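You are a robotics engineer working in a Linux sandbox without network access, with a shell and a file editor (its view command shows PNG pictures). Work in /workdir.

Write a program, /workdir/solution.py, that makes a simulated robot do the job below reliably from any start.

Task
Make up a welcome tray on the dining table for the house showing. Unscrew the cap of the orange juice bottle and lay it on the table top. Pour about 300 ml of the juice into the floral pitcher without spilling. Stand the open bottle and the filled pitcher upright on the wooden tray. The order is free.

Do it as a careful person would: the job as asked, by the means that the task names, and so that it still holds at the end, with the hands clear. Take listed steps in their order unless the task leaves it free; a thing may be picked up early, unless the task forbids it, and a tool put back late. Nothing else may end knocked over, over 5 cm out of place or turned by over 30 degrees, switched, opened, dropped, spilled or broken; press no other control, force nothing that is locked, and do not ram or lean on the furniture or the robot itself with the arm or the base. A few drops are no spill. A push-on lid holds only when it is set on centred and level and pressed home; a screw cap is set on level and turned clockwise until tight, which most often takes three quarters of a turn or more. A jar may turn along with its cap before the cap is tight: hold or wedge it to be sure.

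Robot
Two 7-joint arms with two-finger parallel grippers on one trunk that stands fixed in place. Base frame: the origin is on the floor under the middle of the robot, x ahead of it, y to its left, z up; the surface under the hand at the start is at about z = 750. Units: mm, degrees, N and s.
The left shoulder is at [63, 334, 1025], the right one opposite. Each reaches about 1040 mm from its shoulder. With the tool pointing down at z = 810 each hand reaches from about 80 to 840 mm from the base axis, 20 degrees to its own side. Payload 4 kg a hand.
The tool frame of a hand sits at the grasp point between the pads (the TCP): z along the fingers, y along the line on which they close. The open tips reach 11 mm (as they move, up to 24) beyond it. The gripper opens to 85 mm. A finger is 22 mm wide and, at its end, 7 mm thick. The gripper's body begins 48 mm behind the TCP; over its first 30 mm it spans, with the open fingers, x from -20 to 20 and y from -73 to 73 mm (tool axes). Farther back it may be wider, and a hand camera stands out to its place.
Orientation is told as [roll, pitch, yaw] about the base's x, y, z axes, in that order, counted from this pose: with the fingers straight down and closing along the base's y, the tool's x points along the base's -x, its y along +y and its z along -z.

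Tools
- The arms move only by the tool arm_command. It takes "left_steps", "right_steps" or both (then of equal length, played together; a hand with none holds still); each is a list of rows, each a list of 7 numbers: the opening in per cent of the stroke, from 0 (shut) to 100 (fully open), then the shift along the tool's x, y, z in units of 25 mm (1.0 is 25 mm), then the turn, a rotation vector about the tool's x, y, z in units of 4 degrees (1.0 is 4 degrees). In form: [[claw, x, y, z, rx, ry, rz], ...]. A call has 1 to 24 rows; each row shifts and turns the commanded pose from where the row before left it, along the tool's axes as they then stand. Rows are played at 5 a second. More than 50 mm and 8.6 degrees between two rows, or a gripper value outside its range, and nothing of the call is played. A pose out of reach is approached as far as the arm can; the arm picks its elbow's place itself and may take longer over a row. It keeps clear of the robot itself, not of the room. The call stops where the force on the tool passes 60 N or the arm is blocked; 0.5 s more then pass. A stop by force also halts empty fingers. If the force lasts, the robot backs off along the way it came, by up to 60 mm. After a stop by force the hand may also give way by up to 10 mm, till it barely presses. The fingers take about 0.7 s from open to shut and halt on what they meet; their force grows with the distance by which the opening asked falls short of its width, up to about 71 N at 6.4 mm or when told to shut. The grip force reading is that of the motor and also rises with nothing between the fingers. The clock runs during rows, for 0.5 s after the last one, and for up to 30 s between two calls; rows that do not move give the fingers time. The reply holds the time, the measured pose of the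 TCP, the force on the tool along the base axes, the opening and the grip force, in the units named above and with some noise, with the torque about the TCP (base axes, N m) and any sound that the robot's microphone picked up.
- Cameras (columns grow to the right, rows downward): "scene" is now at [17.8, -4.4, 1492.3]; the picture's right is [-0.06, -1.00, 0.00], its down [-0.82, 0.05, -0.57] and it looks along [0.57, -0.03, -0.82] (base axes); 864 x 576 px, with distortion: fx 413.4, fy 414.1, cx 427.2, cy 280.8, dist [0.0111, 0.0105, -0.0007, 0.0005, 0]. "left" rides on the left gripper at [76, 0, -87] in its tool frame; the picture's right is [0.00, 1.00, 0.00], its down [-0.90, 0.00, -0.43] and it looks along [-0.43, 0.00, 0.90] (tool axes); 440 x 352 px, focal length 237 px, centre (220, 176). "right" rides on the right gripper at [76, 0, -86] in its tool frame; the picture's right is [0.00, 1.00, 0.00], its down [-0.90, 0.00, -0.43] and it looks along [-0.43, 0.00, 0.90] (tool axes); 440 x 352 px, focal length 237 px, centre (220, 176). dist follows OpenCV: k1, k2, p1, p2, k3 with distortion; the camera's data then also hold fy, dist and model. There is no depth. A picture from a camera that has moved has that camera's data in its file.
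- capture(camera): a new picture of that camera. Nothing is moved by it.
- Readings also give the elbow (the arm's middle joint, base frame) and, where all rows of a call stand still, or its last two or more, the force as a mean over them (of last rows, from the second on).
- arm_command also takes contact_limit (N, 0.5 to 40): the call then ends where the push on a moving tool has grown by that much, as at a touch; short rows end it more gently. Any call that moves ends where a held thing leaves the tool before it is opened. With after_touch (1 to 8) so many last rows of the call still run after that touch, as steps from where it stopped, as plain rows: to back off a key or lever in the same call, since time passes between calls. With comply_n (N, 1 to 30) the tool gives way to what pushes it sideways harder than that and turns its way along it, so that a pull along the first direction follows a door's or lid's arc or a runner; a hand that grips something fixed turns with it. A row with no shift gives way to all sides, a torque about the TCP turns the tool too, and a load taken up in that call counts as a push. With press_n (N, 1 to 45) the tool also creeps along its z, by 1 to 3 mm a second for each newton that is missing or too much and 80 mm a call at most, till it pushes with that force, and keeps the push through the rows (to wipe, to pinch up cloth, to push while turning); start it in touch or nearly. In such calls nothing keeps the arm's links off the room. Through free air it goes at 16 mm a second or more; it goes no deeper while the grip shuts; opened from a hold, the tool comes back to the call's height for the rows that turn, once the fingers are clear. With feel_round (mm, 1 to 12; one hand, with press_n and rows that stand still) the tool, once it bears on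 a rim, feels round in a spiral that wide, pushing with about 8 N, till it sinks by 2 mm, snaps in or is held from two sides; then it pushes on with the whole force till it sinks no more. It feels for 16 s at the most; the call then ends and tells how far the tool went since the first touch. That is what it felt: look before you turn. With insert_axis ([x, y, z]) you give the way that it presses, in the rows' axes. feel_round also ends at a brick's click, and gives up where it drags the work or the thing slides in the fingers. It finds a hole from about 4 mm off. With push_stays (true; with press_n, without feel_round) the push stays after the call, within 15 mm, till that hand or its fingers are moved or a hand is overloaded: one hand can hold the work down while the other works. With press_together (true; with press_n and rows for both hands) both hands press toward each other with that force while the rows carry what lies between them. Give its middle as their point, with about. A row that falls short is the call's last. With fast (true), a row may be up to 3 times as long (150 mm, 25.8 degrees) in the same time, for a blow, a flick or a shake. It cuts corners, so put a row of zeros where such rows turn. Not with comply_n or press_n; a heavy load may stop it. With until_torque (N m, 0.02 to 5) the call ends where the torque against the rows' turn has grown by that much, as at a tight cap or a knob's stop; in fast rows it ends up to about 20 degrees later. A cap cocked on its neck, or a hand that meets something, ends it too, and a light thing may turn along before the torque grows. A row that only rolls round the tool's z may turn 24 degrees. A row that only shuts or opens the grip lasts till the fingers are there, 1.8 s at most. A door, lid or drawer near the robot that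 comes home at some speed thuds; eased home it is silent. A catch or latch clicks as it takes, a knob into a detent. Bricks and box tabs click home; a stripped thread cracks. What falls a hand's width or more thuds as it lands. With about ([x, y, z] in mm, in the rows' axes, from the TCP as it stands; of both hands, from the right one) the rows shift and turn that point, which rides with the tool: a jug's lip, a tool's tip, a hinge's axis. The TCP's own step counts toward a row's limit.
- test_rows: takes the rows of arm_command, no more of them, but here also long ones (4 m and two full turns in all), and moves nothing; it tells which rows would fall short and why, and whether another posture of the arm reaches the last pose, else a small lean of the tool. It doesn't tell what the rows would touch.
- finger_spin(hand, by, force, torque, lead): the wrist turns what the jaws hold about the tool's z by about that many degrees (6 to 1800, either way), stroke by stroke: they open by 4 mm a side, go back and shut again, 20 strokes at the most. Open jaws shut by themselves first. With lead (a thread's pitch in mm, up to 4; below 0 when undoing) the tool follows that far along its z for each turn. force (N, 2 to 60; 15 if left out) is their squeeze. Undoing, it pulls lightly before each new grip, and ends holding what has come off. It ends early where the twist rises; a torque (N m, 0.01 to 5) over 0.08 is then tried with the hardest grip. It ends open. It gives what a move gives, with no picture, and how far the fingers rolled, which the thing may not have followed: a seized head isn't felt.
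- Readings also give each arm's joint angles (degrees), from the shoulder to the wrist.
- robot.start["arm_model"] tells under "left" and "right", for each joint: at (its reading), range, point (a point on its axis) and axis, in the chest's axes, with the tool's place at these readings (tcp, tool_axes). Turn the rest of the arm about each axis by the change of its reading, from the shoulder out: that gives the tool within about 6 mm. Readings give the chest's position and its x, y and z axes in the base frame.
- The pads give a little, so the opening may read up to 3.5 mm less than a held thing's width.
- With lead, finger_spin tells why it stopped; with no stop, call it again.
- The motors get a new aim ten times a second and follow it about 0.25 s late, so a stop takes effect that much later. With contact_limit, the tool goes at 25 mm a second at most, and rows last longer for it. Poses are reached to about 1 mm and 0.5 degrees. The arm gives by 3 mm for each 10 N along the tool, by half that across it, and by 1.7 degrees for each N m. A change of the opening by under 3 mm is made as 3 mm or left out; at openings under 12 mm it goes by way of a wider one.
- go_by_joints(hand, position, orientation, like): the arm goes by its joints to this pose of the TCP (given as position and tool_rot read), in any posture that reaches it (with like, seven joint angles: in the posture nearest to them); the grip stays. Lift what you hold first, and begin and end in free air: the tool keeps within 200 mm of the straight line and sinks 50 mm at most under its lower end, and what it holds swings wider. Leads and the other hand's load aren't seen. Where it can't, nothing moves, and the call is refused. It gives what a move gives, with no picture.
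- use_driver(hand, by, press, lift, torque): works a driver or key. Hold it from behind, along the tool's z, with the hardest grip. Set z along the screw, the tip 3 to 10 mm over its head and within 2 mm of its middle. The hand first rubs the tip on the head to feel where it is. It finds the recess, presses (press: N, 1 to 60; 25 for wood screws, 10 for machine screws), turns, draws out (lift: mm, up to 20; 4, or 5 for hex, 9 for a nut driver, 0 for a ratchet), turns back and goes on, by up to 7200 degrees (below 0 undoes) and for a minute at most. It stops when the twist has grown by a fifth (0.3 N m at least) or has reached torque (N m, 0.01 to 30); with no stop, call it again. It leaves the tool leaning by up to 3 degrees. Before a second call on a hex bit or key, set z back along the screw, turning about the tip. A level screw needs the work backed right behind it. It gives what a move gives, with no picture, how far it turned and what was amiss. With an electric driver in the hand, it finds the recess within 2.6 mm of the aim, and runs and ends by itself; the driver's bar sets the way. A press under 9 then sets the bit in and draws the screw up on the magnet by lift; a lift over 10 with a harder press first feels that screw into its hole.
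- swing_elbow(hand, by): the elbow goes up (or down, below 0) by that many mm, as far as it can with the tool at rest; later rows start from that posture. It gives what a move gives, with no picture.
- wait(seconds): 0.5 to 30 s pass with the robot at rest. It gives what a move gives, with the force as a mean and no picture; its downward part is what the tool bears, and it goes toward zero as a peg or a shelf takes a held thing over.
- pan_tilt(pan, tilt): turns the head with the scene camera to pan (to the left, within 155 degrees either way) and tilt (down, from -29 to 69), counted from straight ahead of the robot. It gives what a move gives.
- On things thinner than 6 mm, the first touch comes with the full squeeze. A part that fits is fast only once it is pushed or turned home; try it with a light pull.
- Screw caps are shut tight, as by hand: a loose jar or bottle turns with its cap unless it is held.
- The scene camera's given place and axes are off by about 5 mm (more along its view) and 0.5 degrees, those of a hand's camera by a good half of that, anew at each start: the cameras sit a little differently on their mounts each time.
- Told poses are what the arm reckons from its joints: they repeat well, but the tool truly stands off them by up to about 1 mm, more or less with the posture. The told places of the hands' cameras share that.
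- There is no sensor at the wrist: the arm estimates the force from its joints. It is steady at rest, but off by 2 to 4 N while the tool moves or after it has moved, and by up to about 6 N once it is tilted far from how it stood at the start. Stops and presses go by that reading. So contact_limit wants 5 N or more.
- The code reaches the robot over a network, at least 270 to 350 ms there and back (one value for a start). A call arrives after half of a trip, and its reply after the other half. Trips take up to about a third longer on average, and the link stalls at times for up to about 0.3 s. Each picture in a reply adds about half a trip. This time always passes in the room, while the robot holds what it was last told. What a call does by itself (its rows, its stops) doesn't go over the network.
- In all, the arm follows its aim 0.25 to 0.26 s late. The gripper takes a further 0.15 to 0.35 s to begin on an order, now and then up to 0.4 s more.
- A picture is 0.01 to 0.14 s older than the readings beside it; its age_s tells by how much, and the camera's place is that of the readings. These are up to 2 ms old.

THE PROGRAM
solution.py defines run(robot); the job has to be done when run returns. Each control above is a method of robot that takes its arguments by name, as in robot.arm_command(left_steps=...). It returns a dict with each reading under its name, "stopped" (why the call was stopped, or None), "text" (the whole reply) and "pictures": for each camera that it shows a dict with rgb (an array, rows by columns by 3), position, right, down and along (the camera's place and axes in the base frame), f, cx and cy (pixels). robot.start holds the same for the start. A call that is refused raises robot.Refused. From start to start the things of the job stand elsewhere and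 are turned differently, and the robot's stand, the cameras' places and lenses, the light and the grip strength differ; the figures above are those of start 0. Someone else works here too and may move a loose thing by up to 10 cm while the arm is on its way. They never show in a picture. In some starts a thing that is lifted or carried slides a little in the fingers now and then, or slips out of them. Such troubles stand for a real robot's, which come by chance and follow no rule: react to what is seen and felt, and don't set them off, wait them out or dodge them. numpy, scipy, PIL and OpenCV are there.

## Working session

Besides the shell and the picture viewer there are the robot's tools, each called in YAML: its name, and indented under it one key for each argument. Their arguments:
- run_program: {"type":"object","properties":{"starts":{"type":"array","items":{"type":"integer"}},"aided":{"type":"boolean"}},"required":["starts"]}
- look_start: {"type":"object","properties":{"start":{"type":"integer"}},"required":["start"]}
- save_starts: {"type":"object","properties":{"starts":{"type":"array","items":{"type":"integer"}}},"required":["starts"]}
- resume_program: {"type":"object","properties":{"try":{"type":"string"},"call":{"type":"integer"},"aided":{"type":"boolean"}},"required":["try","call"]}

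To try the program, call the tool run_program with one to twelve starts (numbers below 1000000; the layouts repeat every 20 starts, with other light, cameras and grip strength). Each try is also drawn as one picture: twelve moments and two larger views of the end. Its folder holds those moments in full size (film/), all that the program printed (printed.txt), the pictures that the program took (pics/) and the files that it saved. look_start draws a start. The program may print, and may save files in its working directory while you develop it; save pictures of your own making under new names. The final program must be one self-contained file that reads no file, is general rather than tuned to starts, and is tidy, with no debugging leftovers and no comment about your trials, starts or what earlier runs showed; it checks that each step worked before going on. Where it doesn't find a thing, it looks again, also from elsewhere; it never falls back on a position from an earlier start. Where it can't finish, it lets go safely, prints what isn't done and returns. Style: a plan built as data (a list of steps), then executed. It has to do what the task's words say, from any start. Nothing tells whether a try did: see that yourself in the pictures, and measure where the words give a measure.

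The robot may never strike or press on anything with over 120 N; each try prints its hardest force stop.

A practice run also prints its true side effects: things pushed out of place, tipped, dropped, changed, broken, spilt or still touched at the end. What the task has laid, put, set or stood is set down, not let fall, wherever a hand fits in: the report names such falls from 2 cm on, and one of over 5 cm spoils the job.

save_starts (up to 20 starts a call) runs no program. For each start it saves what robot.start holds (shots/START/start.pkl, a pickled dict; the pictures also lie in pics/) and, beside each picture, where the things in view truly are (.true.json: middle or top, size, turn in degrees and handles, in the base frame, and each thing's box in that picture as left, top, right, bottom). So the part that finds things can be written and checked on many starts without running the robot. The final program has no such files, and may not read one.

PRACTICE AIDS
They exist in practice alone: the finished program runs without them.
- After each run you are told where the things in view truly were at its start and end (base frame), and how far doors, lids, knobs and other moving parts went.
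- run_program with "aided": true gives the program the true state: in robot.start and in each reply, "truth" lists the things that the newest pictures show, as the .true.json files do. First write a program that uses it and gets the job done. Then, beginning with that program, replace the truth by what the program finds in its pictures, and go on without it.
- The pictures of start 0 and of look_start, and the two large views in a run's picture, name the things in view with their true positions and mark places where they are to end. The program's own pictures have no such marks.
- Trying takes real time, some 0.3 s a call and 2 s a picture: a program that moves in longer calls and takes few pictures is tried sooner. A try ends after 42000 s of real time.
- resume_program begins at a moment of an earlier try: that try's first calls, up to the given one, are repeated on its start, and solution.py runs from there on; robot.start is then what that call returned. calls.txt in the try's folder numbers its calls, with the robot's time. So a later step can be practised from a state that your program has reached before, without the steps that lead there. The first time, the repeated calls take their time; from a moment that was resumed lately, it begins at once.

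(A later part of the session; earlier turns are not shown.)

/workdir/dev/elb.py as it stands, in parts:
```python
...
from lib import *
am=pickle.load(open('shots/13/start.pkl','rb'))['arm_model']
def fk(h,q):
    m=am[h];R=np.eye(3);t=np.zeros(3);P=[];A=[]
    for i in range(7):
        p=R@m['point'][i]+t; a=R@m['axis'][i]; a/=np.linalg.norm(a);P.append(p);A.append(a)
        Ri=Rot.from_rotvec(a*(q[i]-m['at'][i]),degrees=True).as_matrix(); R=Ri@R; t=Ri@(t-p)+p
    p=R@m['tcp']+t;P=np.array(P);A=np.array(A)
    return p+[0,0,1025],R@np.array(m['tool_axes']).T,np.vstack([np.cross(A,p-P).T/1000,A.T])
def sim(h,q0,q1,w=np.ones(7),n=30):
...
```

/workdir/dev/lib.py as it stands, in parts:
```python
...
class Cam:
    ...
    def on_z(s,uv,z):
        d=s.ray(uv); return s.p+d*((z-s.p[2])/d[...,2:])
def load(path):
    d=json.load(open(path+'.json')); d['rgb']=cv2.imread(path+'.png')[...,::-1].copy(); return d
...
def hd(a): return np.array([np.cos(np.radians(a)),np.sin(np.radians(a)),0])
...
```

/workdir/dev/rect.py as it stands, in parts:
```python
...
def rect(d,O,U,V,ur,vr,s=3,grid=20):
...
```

```bash
cd /workdir; cat > dev/room.py <<'EOF'
import sys; sys.path.insert(0,'/workdir/dev')
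from lib import *
from rect import rect
ims=[]
for s,z in ((16,0),(16,460),(16,900)):
    ims.append(rect(load(f'shots/{s}/pics/000_scene'),[0,0,z],[0,-1,0],[1,0,0],(-900,1500),(-500,1900),s=0.26,grid=200))
top=np.hstack(ims)
ims=[]
for s,c,yaw,z in ((3,[468,279],-90,795),(6,[600,250],0,795),(6,[600,250],0,812)):
    ims.append(rect(load(f'shots/{s}/pics/000_scene'),[*c,z],hd(yaw),hd(yaw+90),(-260,260),(-180,180),s=1.2,grid=40))
cv2.imwrite('v/a.png',np.vstack([top,np.hstack(ims)[:,:top.shape[1]]]))
EOF
python3 dev/room.py
```

```text
(no output)
```

View /workdir/v/a.png

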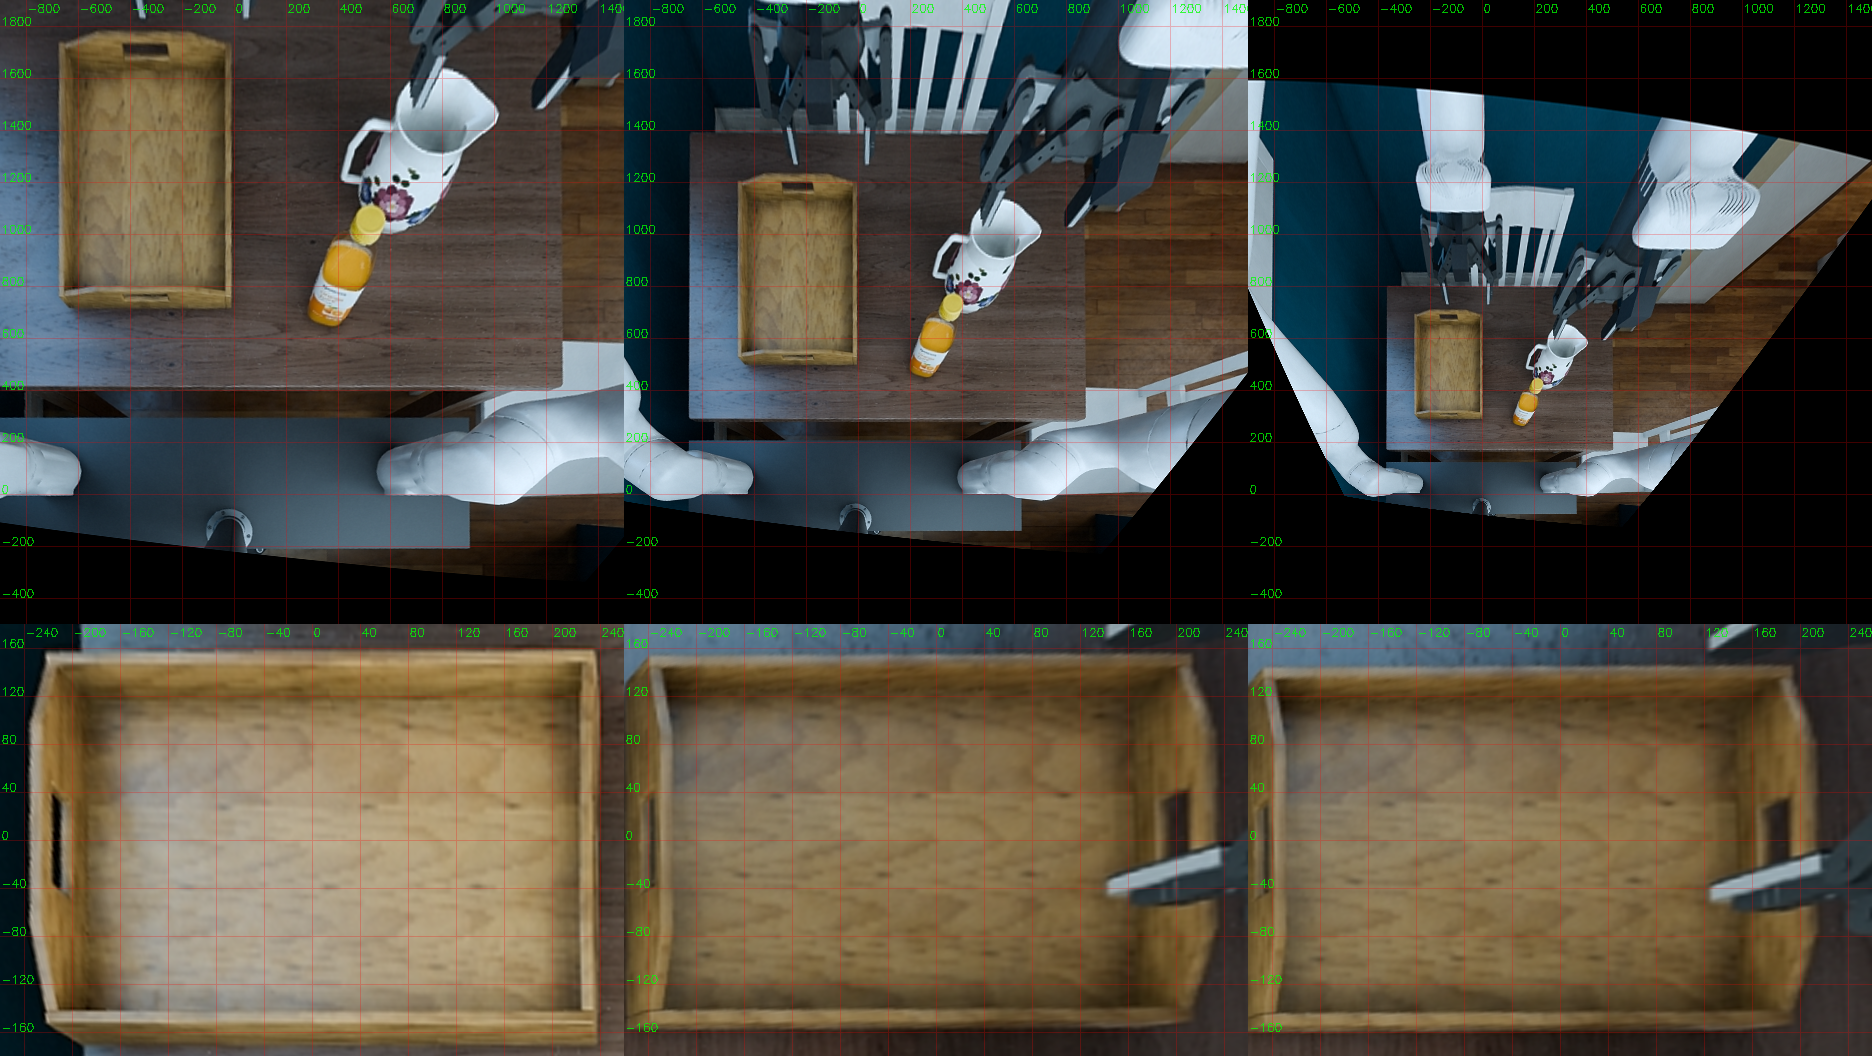

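```bash
cd /workdir; cat > dev/p1_base.py <<'EOF'
"""Make up a welcome tray: pitcher onto the tray, cap off, 300 ml poured, bottle onto the tray.

Units are mm, degrees, N and ml, in the robot's base frame. A pose is a 4 x 4 matrix. A place is
[x, y, z, yaw] of the middle of a thing's foot; the pitcher's yaw points along its handle.
"""
from collections import namedtuple

import cv2
import numpy as np
from scipy.spatial.transform import Rotation

# ---------------------------------------------------------------- the things and the robot

TABLE_Z = 750.0
SERVING = 300.0

TRAY_HALF = np.array([230.0, 155.0])
TRAY_WALL, TRAY_FLOOR, TRAY_SIDE, TRAY_END = 11.0, 9.0, 42.0, 62.0

RIM_Z, RIM_RADIUS, RIM_FLARE = 186.0, 63.0, 17.0

MOUTH_Z, MOUTH_RADIUS, LABEL_TOP, BOTTLE_HALF = 233.0, 16.0, 132.0, 37.0
CAP_TOP, CAP_HEIGHT, CAP_RADIUS = 236.0, 15.0, 20.5

# Each thing as upright rounded boxes: middle along its x, half length, half width, rounding, top.
SOLIDS = {
    "tray": [(0, 230, 155, 0, TRAY_SIDE), (224, 6, 155, 0, TRAY_END), (-224, 6, 155, 0, TRAY_END)],
    "pitcher": [(0, 0, 0, 64, RIM_Z), (0, 0, 0, 74, 130), (75, 35, 0, 8, 172), (-52, 0, 0, 31, RIM_Z)],
    "bottle": [(0, 17, 17, 20, 165), (0, 0, 0, 30, 195), (0, 0, 0, 22, CAP_TOP)],
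    "cap": [(0, 0, 0, 21, CAP_HEIGHT)],
}
# Each thing as balls (x, y, z, radius), for when it is carried.
BALLS = {
    "pitcher": [(0, 0, 72, 75), (0, 0, 160, 68), (-58, 0, 175, 28), (92, 0, 145, 26), (92, 0, 85, 26)],
    "bottle": [(0, 0, z, 41) for z in (25, 65, 105, 135)] + [(0, 0, 175, 30), (0, 0, 198, 21), (0, 0, 218, 19)],
    "cap": [(0, 0, 8, 21)],
}
# The hand as balls in the tool frame: body, camera, wrist module, knuckles and fingers.
HAND_BALLS = np.array(
    [(0, 0, -75, 34), (0, 0, -115, 42), (0, 0, -160, 44), (-40, 0, -98, 24), (82, 0, -98, 25)]
    + [(72, y, -148, 27) for y in (-24, 24)]
    + [(0, s * y, z, r) for s in (-1, 1) for y, z, r in ((56, -72, 24), (56, -40, 22), (47, -3, 15))], float)

STROKE = 85.2
UPPER_ARM, FOREARM, WRIST_TO_TCP = 420.8, 314.4, 309.5
JOINT_RESERVE = np.array([[12, 8, 12, 22, 12, 8, 12], [12, 8, 12, 6, 12, 8, 12]], float).T
# The arms stay within this box, clear of the table top, the walls and the chairs.
ROOM = np.array([[-260, -950, TABLE_Z], [1080, 690, 2200]], float)
MAST = np.array([[-45, 0, z, 60] for z in range(800, 1500, 100)] + [[0, 0, 1500, 100]], float)


class Trouble(Exception):
    """A step did not go as planned."""


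# ---------------------------------------------------------------- poses

def turn(axis, degrees):
    """Turn about the x, y or z axis; an array of angles gives an array of poses."""
    angle = np.radians(degrees)
    i, j = {"x": (1, 2), "y": (2, 0), "z": (0, 1)}[axis]
    pose = np.tile(np.eye(4), np.shape(angle) + (1, 1))
    pose[..., i, i] = pose[..., j, j] = np.cos(angle)
    pose[..., j, i], pose[..., i, j] = np.sin(angle), -np.sin(angle)
    return pose


def shift(x=0.0, y=0.0, z=0.0):
    offset = np.stack(np.broadcast_arrays(x, y, z), -1)
    pose = np.tile(np.eye(4), offset.shape[:-1] + (1, 1))
    pose[..., :3, 3] = offset
    return pose


def standing(place):
    x, y, z, yaw = np.moveaxis(np.asarray(place, float), -1, 0)
    return shift(x, y, z) @ turn("z", yaw)


def place_of(pose):
    yaw = np.degrees(np.arctan2(pose[..., 1, 0], pose[..., 0, 0]))
    return np.concatenate([pose[..., :3, 3], yaw[..., None]], -1)


def aim(heading, dip, roll=0.0):
    """Tool pointing along the heading, dipped below level; with no roll its camera is on top."""
    return turn("z", heading) @ turn("y", 90 + np.asarray(dip)) @ turn("z", 180 + np.asarray(roll))


def apply(pose, points):
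    return points @ np.swapaxes(pose[..., :3, :3], -1, -2) + pose[..., None, :3, 3]


def chain(*poses):
    """Waypoints (routes, points, 4, 4) from poses, each single or one a route."""
    return np.stack(np.broadcast_arrays(*[np.reshape(p, (-1, 4, 4)) for p in poses]), 1)


def rotation_vector(rotation):
    flat = Rotation.from_matrix(rotation.reshape(-1, 3, 3)).as_rotvec(degrees=True)
    return flat.reshape(rotation.shape[:-2] + (3,))


def sweep(waypoints, step, angle):
    """The poses along straight moves through the waypoints, without the first one."""
    poses = []
    for k in range(waypoints.shape[1] - 1):
        first, last = waypoints[:, k], waypoints[:, k + 1]
        way = last[:, :3, 3] - first[:, :3, 3]
        spin = rotation_vector(np.swapaxes(first[:, :3, :3], 1, 2) @ last[:, :3, :3])
        count = int(max(length(way).max() / step, length(spin).max() / angle)) + 1
        for share in np.arange(1, count + 1) / count:
            pose = first.copy()
            pose[:, :3, :3] = first[:, :3, :3] @ Rotation.from_rotvec(spin * share, degrees=True).as_matrix()
            pose[:, :3, 3] += way * share
            poses.append(pose)
    return np.stack(poses, 1)


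def length(vectors):
    return np.sqrt(np.einsum("...i,...i", vectors, vectors))


def unit(vectors):
    return vectors / np.maximum(length(vectors), 1e-9)[..., None]


def wrap(degrees, period=360.0):
    return (degrees + period / 2) % period - period / 2


def apart(first, second):
    """Level distance between places."""
    return length(np.asarray(first)[..., :2] - np.asarray(second)[..., :2])


def balls_at(pose, balls):
    centres = apply(pose, balls[..., :3])
    return np.concatenate([centres, np.broadcast_to(balls[..., 3:], centres.shape[:-1] + (1,))], -1)


# ---------------------------------------------------------------- kinematics

class Arm:
    """One arm's geometry. All methods work on many postures at once."""

    def __init__(self, name, start):
        model = start["arm_model"][name]
        self.name, self.side = name, 1 if name == "left" else -1
        chest = np.array(start["chest position"], float)
        self.at = np.array(model["at"], float)
        self.points, self.axes = np.array(model["point"]) + chest, unit(np.array(model["axis"], float))
        self.limits = np.array(model["range"]) + JOINT_RESERVE * [1, -1]
        self.tool = shift(*(np.array(model["tcp"]) + chest))
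        self.tool[:3, :3] = Rotation.from_matrix(np.transpose(model["tool_axes"])).as_matrix()
        self.shoulder = np.array([*self.points[0, :2], self.points[1, 2]])

    def forward(self, postures):
        """Tool pose, and a point on each joint's axis with that axis."""
        pose = np.tile(np.eye(4), postures.shape[:-1] + (1, 1))
        angles = np.radians(postures - self.at)[..., None, None]
        points, axes = [], []
        for k, (point, axis) in enumerate(zip(self.points, self.axes)):
            points.append(pose[..., :3, :3] @ point + pose[..., :3, 3])
            axes.append(pose[..., :3, :3] @ axis)
            twist = np.zeros((4, 4))
            twist[:3, :3], twist[:3, 3] = np.cross(np.eye(3), axis), np.cross(point, axis)
            angle = angles[..., k, :, :]
            pose = pose @ (np.eye(4) + np.sin(angle) * twist + (1 - np.cos(angle)) * (twist @ twist))
        return pose @ self.tool, np.stack(points, -2), np.stack(axes, -2)

    def to_wrist(self, poses):
        return poses[..., :3, 3] - WRIST_TO_TCP * poses[..., :3, 2] - self.shoulder

    def in_reach(self, poses):
        distance = length(self.to_wrist(poses))
        return (distance > 275) & (distance < 718)

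    def postures(self, poses, swivel, flipped):
        """Postures for the poses, with the elbow swung outward from straight up by the swivel."""
        wrist = self.to_wrist(poses)
        distance, along = length(wrist)[:, None], unit(wrist)
        up = unit([0, 0, 1] - along * along[:, 2:])
        swivel = np.radians(swivel)[:, None]
        across = up * np.cos(swivel) + self.side * np.cross(up, along) * np.sin(swivel)
        foot = (UPPER_ARM ** 2 - FOREARM ** 2 + distance ** 2) / (2 * distance)
        elbow = along * foot + across * np.sqrt(np.maximum(UPPER_ARM ** 2 - foot ** 2, 1.0))
        frame, angles = np.tile(np.eye(4), (len(poses), 1, 1)), []
        for link, reverse in ((elbow, elbow[:, 0] < -np.abs(elbow[:, 1])), (wrist - elbow, False),
                              (poses[:, :3, 2], flipped)):
            x, y, z = np.einsum("nij,ni->jn", frame[:, :3, :3], unit(link))
            sign = np.where(reverse, -1, 1)
            angles += [np.degrees(np.arctan2(sign * y, sign * x)), sign * np.degrees(np.arccos(z.clip(-1, 1)))]
            frame = frame @ turn("z", angles[-2]) @ turn("y", angles[-1])
        angles.append(wrap(place_of(np.swapaxes(frame, 1, 2) @ poses)[:, 3] + 180))
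        side = self.side
        return self.follow(np.stack(angles, 1) * [-side, 1, side, 1, side, 1, side], chain(poses))[:, 0]

    def follow(self, postures, path):
        """The postures along a path, by the least joint motion, as the robot itself moves."""
        passed = []
        for goal in np.swapaxes(path, 0, 1):
            for _ in range(2):
                pose, points, axes = self.forward(postures)
                jacobian = np.concatenate([np.cross(axes, pose[:, None, :3, 3] - points) / 1000, axes], 2)
                spin = np.cross(pose[:, :3, :3], goal[:, :3, :3], axis=1).sum(2) / 2
                error = np.concatenate([(goal - pose)[:, :3, 3] / 1000, spin], 1)[..., None]
                square = np.swapaxes(jacobian, 1, 2) @ jacobian + 1e-5 * np.eye(6)
                postures = postures + np.degrees(jacobian @ np.linalg.solve(square, error))[..., 0]
            passed.append(postures)
        return np.stack(passed, 1)

    def reserve(self, postures):
        """Degrees left to the nearest joint's working limit."""
        return np.minimum(postures - self.limits[:, 0], self.limits[:, 1] - postures).min(-1)

    def balls(self, postures):
        """The whole arm as balls, from the shoulder to the fingers."""
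        pose, points, _ = self.forward(postures)
        joints = [points[..., 1, :], points[..., 3, :], points[..., 5, :], pose[..., :3, 3]]
        links = [(0, share, 54) for share in np.linspace(0, 1, 7)]
        links += [(1, share, 50) for share in np.linspace(0.2, 1, 5)] + [(2, 0.17, 48), (2, 0.34, 46)]
        centres = np.stack([joints[k] + (joints[k + 1] - joints[k]) * share for k, share, _ in links], -2)
        radii = np.broadcast_to([[radius] for _, _, radius in links], centres.shape[:-1] + (1,))
        return np.concatenate([np.concatenate([centres, radii], -1), balls_at(pose, HAND_BALLS)], -2)


# ---------------------------------------------------------------- clearances

def gap_to_things(balls, places):
    """Least free space between the balls (..., ball, 4) and the things at these places."""
    gap = np.full(balls.shape[:-2], np.inf)
    for name, place in places.items():
        x, y, z = np.moveaxis(apply(np.linalg.inv(standing(place)), balls[..., :3]), -1, 0)
        for middle, half_x, half_y, rounding, top in SOLIDS[name]:
            beside = np.hypot(np.maximum(np.abs(x - middle) - half_x, 0), np.maximum(np.abs(y) - half_y, 0))
            distance = np.hypot(np.maximum(beside - rounding, 0), np.maximum(z - top, 0))
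            gap = np.minimum(gap, (distance - balls[..., 3]).min(-1))
    return gap


def gap_to_room(balls):
    inside = np.minimum(balls[..., :3] - ROOM[0], ROOM[1] - balls[..., :3]).min(-1)
    return (inside - balls[..., 3]).min(-1)


def gap_to_balls(balls, others):
    own, other = balls[..., :3], others[:, :3]
    square = (length(own) ** 2)[..., None] + length(other) ** 2 - 2 * own @ other.T
    return ((np.sqrt(np.maximum(square, 0)) - others[:, 3]).min(-1) - balls[..., 3]).min(-1)


def room_on_tray(tray, points):
    """How far the points lie inside the tray's walls."""
    local = apply(np.linalg.inv(standing(tray)), np.asarray(points, float)[..., None, :3])[..., 0, :2]
    return (TRAY_HALF - TRAY_WALL - np.abs(local)).min(-1)
EOF
cat > dev/t1.py <<'EOF'
import sys,pickle,time; sys.path.insert(0,'/workdir/dev')
from p1_base import *
import lib
np.set_printoptions(precision=1,suppress=True,linewidth=160)
st=pickle.load(open('shots/13/start.pkl','rb'))
for n in ('left','right'):
    a=Arm(n,st)
    P=chain(shift(500,0,950)@aim(-20,70,90),shift(320,-155,850)@aim(87,12),shift(220,500*a.side,1180)@aim(50*a.side,90))[0]
    for fl in (False,True):
        q=a.postures(P,np.array([0,30.,0]),fl); T,pts,_=a.forward(q); print(n,fl,q,np.abs(T-P).max(),pts[:,3],sep='\n')
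q=np.tile(q[:1],(300,1)); t=time.time(); r=a.follow(q,np.tile(P[:1],(300,50,1,1))); print(time.time()-t); t=time.time(); b=a.balls(r); print(b.shape,time.time()-t)
t=time.time(); gap_to_things(b,{'tray':[600,300,750,0],'pitcher':[500,0,750,0],'bottle':[400,-100,750,0]}); print(time.time()-t);t=time.time(); gap_to_balls(b,b[0,0]); print(time.time()-t)
c=lib.Cam(lib.load('shots/0/pics/000_scene')); print('wall',c.on_z(np.array([[197,470.],[213,435],[280,138]]),0))
# volume model
g=np.mgrid[-36:37:1.,-36:37:1.,1.5:233:1.].reshape(3,-1); x,y,z=g
for rr,wall in ((20,0.6),(24,0.6),(17,0.6)):
    half=np.interp(z,[0,8,148,165,200,210,233],[31,37,37,33,18,16.5,16.5])-wall; r=np.interp(z,[0,148,185,233],[rr,rr,30,30]); r=np.minimum(r,half)
    ins=np.hypot(np.maximum(abs(x)-half+r,0),np.maximum(abs(y)-half+r,0))<=r
    th=np.degrees(np.arctan2(233-z[ins],16-x[ins]))
    print(rr,'cap',ins.sum()/1e3,[(l,round((z[ins]<l).sum()/1e3)) for l in (69,96,116,132,150,165)],[(a,round((th>a).sum()/1e3)) for a in (65,70,75,79,83.1,87.1,90,93,96)])
EOF
python3 dev/t1.py
```

```text
left
False
[[  40.6   25.5   -0.    95.9   10.8   40.3   62.3]
 [ 246.1  220.1  140.4 -505.4  423.1  223.4  428. ]
 [ 131.8   10.5  183.5   91.2    0.6   99.3    1.7]]
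320.18493392692903
[[ 201.2  216.  1404.5]
 [ 155.9   72.4  705.8]
 [  22.5  260.8 1438.6]]
left
True
[[  40.7   25.5   -0.    95.9 -169.2  -40.3 -117.8]
 [ 252.6  191.9  115.7 -539.3  269.5 -227.   654.2]
 [ 131.8   10.5  183.4   91.2  180.6  -99.3  181.6]]
288.96269592370754
[[ 201.   215.8 1404.5]
 [  73.6  237.5  614.4]
 [  22.5  260.8 1438.6]]
right
False
[[  46.9   31.5    0.    85.4   22.1   56.9 -168.1]
 [ -50.9   70.3  -29.3  134.5  -60.1   43.4 -176.4]
 [ 131.9   10.6  183.4   91.3    0.6   99.3    1.6]]
0.0014502396063562628
[[ 214.2 -173.  1383.5]
 [ 304.4 -640.5 1169.9]
 [  22.1 -260.9 1438.6]]
right
True
[[  47.    31.5   -0.    85.5 -157.9  -56.9   11.8]
 [ -50.9   70.3  -29.3  134.4  119.9  -43.5    3.5]
 [ 131.9   10.6  183.4   91.3  180.6  -99.3  181.5]]
0.001333488433601815
[[ 214.1 -172.9 1383.5]
 [ 304.5 -640.3 1170. ]
 [  22.1 -260.9 1438.6]]
0.10311579704284668
(300, 50, 27, 4) 0.0721588134765625
0.13074612617492676
0.33086276054382324
wall [[ 337.5  742.    -0. ]
 [ 447.5  716.5    0. ]
 [2103.8  720.8    0. ]]
20 cap 897.996 [(69, 333), (96, 467), (116, 566), (132, 646), (150, 735), (165, 799)] [(65, 832), (70, 783), (75, 699), (79, 583), (83.1, 446), (87.1, 314), (90, 213), (93, 125), (96, 47)]
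24 cap 872.12 [(69, 322), (96, 452), (116, 548), (132, 625), (150, 712), (165, 774)] [(65, 808), (70, 762), (75, 681), (79, 569), (83.1, 433), (87.1, 301), (90, 200), (93, 115), (96, 42)]
17 cap 915.812 [(69, 340), (96, 477), (116, 579), (132, 660), (150, 751), (165, 816)] [(65, 848), (70, 798), (75, 711), (79, 592), (83.1, 455), (87.1, 323), (90, 222), (93, 132), (96, 50)]
```

```bash
cd /workdir; sed -i 's/\[1080, 690, 2200\]/[1080, 685, 2200]/' dev/p1_base.py; python3 - <<'EOF'
p='/workdir/dev/p1_base.py'; s=open(p).read()
s=s.replace('''MAST = np.array([[-45, 0, z, 60] for z in range(800, 1500, 100)] + [[0, 0, 1500, 100]], float)''',
'''# The head on its mast and the two arms' columns, as balls.
TRUNK = np.array([(-45, 0, z, 55) for z in range(800, 1500, 100)] + [(0, 0, 1500, 100)]
                 + [(60, y, z, 55) for y in (-330, 330) for z in (790, 870, 950)], float)''')
s=s.replace('''def sweep(waypoints, step, angle):
    """The poses along straight moves through the waypoints, without the first one."""''','''def sweep(waypoints, step, angle, eased=False):
    """The poses along straight moves through the waypoints, without the first one."""''')
s=s.replace('''            pose = first.copy()
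''','''            share = share * share * (3 - 2 * share) if eased else share
            pose = first.copy()
''')
open(p,'w').write(s)
EOF
cat > dev/p3_plan.py <<'EOF'


# ---------------------------------------------------------------- planning

CARRY_Z = TABLE_Z + TRAY_END + 28
HOVER = 70.0
SIDE_GRIP = shift(-4, 0, 100) @ aim(0, 12)
SIDE_STANDOFF = 110.0
# Tilt of the bottle; how far its lip then is short of the pitcher's axis and above the rim.
POUR_PATH = np.array([(0, 150, 140), (30, 95, 115), (55, 40, 80), (68, 20, 50), (80, 20, 37), (98, 18, 30)], float)

# A stretch of a route: waypoints, the things to keep clear of, and the balls of a load in the tool frame.
Leg = namedtuple("Leg", "waypoints places load", defaults=[None])
Route = namedtuple("Route", "hand index posture legs cost")


def without(places, *names):
    return {name: place for name, place in places.items() if name not in names}


def raised(pose, by):
    return shift(z=by) @ pose


def load_balls(name, grips):
    return balls_at(np.linalg.inv(grips), np.array(BALLS[name], float))


def tilted_bottle(pitcher, heading, way, tilt):
    """The bottle's pose on the pouring path; it tips to the hand's right (way 1) or left (way -1)."""
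    short, above = (np.interp(tilt, POUR_PATH[:, 0], POUR_PATH[:, k]) for k in (1, 2))
    lip = shift(*pitcher[:3]) @ turn("z", heading - 90 * way) @ shift(-short, 0, RIM_Z + above)
    return lip @ turn("y", tilt) @ shift(-MOUTH_RADIUS, 0, -MOUTH_Z) @ turn("z", 90 * way)


class Planner:
    """Draws many routes for a move and picks the best one that the arm can follow freely."""

    DRAWS = 6000

    def __init__(self, rig):
        self.rig, self.random = rig, np.random.default_rng(1)

    def draw(self, low, high, share=1.0):
        """Even draws; all but the given share of them are zero."""
        return self.random.uniform(low, high, self.DRAWS) * (self.random.random(self.DRAWS) < share)

    def either(self, *values):
        return self.random.choice(values, self.DRAWS)

    def gaps(self, hand, postures, places, load=None, poses=None):
        balls = self.rig.arms[hand].balls(postures)[..., 4:, :]
        robot = np.concatenate([TRUNK, self.rig.balls("left" if hand == "right" else "right")[4:]])
        gap = np.minimum(np.minimum(gap_to_things(balls, places), gap_to_room(balls)), gap_to_balls(balls, robot) - 10)
        if load is not None:
            balls = balls_at(poses, load)
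            gap = np.minimum(gap, np.minimum(gap_to_things(balls, without(places, "tray")), gap_to_balls(balls, robot)))
        return gap

    def choose(self, hand, legs, cost, from_here=False, wrist=(False, True)):
        """The best route, begun in the present posture or in any; None if there is none."""
        arm, count = self.rig.arms[hand], self.DRAWS
        legs = [Leg(np.broadcast_to(way, (count,) + way.shape[1:]), places,
                    None if load is None else np.broadcast_to(load, (count,) + load.shape[-2:]))
                for way, places, load in legs]
        usable = np.isfinite(cost) & np.all([arm.in_reach(leg.waypoints).all(1) for leg in legs], 0)
        order = np.flatnonzero(usable)[np.argsort(cost[usable])][:1800]
        best = None
        for number, begin in enumerate(range(0, len(order), 150)):
            rows = order[begin:begin + 150]
            if from_here:
                first = np.tile(self.rig.posture(hand), (len(rows), 1))
            else:
                first = arm.postures(legs[0].waypoints[rows, 0], self.draw(-25, 60)[rows], self.either(*wrist)[rows])
            reserve, gap, postures = arm.reserve(first) + 99 * from_here, np.full(len(rows), 99.0), first
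            for leg in legs:
                going = (reserve > 0) & (gap > 8)
                rows, first, reserve, gap, postures = (a[going] for a in (rows, first, reserve, gap, postures))
                if len(rows):
                    path = sweep(leg.waypoints[rows], 40, 12)
                    passed = arm.follow(postures, path)
                    load = None if leg.load is None else leg.load[rows, None]
                    gap = np.minimum(gap, self.gaps(hand, passed, leg.places, load, path).min(1))
                    reserve, postures = np.minimum(reserve, arm.reserve(passed).min(1)), passed[:, -1]
            total = cost[rows] + 3 * (1 - reserve / 15).clip(0) ** 2 + 5 * (1 - gap / 50).clip(0) ** 2
            for k in np.flatnonzero((reserve > 0) & (gap > 8)):
                if best is None or total[k] < best.cost:
                    best = Route(hand, rows[k], first[k], [leg.waypoints[rows[k]] for leg in legs], total[k])
            if best and (number >= 3 or best.cost < cost[order[min(begin + 150, len(order) - 1)]] + 0.3):
                break
        return best

    def passage(self, hand, goal, places):
        """Postures that lead the empty hand to the goal posture, joint by joint."""
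        first = self.rig.posture(hand)
        vias = (first + goal) / 2 + self.random.normal(0, 1, (400, 7)) * np.linspace(0, 45, 400)[:, None]
        shares = np.linspace(0, 1, 16)[:, None]
        path = np.concatenate([first + (vias[:, None] - first) * shares, vias[:, None] + (goal - vias[:, None]) * shares], 1)
        gaps = self.gaps(hand, path, places)
        ramp = np.minimum(gaps[0, 0] - 3 + 6 * np.arange(32), gaps[0, -1] - 3 + 6 * np.arange(32)[::-1])
        free = (gaps >= np.minimum(ramp, 50)).all(1) & (self.rig.arms[hand].reserve(vias) > 0)
        if not free.any():
            raise Trouble(f"there is no free way for the {hand} arm")
        return [goal] if free[0] else [vias[np.argmax(free)], goal]

    def carry(self, start, goals):
        """A thing's poses from its place up, across by a point on or off the line, to just over the goals."""
        top = np.array([*start[:2], max(start[2], CARRY_Z), start[3]])
        over = np.column_stack([goals[:, :2], np.maximum(goals[:, 2], CARRY_Z), start[3] + wrap(goals[:, 3] - start[3])])
        via = (top + over) / 2
        via += self.draw(0, 1, 0.6)[:, None] * self.random.normal(0, 1, via.shape) * [170, 170, 0, 35]
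        effort = (apart(top, via) + apart(via, over)) / 600 + np.abs(over[:, 3] - start[3]) / 150
        return chain(*map(standing, (start, top, via, over)), raised(standing(goals), 20)), effort

    def tray_spots(self, tray, radius):
        """Places on the tray's floor with room for the radius."""
        half = TRAY_HALF - TRAY_WALL - radius
        local = np.column_stack([self.draw(-half[0], half[0]), self.draw(-half[1], half[1]), np.full(self.DRAWS, TRAY_FLOOR)])
        return np.column_stack([apply(standing(tray), local), self.draw(-180, 180)])

    def table_spots(self, known, places, radius):
        """Places on the table between points known to be on it; the cost bars those near other things."""
        points = self.random.dirichlet(np.full(len(known), 0.6), self.DRAWS) @ known
        gap = gap_to_things(np.column_stack([points, np.full((self.DRAWS, 2), [TABLE_Z, radius])])[:, None], places)
        cost = np.where(gap > 30, (1 - gap / 110).clip(0) + (400 - points[:, 0]).clip(0) / 60, np.inf)
        return np.column_stack([points, np.full(self.DRAWS, TABLE_Z), self.draw(-180, 180)]), cost

    def top_grips(self, name):
        """Tool poses in the thing's frame: on the pitcher's rim between handle and spout, or on the bottle's cap."""
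        lean = self.draw(0, 32, 0.6)
        if name == "bottle":
            return turn("z", self.draw(-180, 180)) @ shift(z=CAP_TOP) @ aim(0, 90) @ turn("y", lean), lean / 20
        around = self.either(-1, 1) * self.draw(40, 112)
        on_rim = turn("z", around) @ shift(RIM_RADIUS - 2, 0, RIM_Z) @ aim(180, 90 - RIM_FLARE, self.either(-90, 90))
        return on_rim @ turn("y", lean), lean / 20

    def delivery(self, name, start, grips, goals, places):
        """The legs that carry a thing to the goals and draw the hand back, and their effort."""
        poses, effort = self.carry(start, goals)
        end, others = standing(goals) @ grips, without(places, name)
        back = end @ shift(z=-HOVER)
        return [Leg(poses @ np.reshape(grips, (-1, 1, 4, 4)), others, load_balls(name, grips)),
                Leg(chain(end, back, raised(back, 40)), others)], effort

    def pick_from_above(self, name, goals, cost, places):
        """The best route of either hand that takes the thing from above to one of the goals."""
        routes = []
        for hand in self.rig.arms:
            grips, awkward = self.top_grips(name)
            grasp = standing(places[name]) @ grips
            hover = grasp @ shift(z=-HOVER)
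            legs, effort = self.delivery(name, places[name], grips, goals, places)
            approach = Leg(chain(raised(hover, 40), hover, grasp), without(places, name))
            routes.append(self.choose(hand, [approach] + legs, cost + awkward + effort))
        return min(filter(None, routes), key=lambda route: route.cost, default=None)

    def side_approach(self, bottle, places):
        """The leg that brings the level hand to a face of the bottle, and the bottle's place facing that way."""
        start = np.tile(bottle, (self.DRAWS, 1))
        start[:, 3] += self.either(0, 90, 180, 270)
        before = standing(start) @ shift(-SIDE_STANDOFF) @ SIDE_GRIP
        return Leg(chain(raised(before, 190), before, standing(start) @ SIDE_GRIP), without(places, "bottle")), start

    def pouring(self, start, places):
        """The legs that bring the held bottle beside the pitcher and tip it; their effort; heading and way."""
        heading, way = self.draw(-20, 130), self.either(-1, 1)
        poses = chain(*[tilted_bottle(places["pitcher"], heading, way, tilt) for tilt in POUR_PATH[:, 0]])
        carry, effort = self.carry(start, place_of(poses[:, 0]))
        others, load = without(places, "bottle"), load_balls("bottle", SIDE_GRIP)
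        legs = [Leg(carry[:, :4] @ SIDE_GRIP, others, load), Leg(poses @ SIDE_GRIP, others)]
        behind = heading + 90 * way - places["pitcher"][3]
        over_lip = (1 - np.abs(wrap(behind, 180)) / 50).clip(0)
        return legs, effort / 2 + 2 * over_lip, heading, way
EOF
```

```text
(no output)
```

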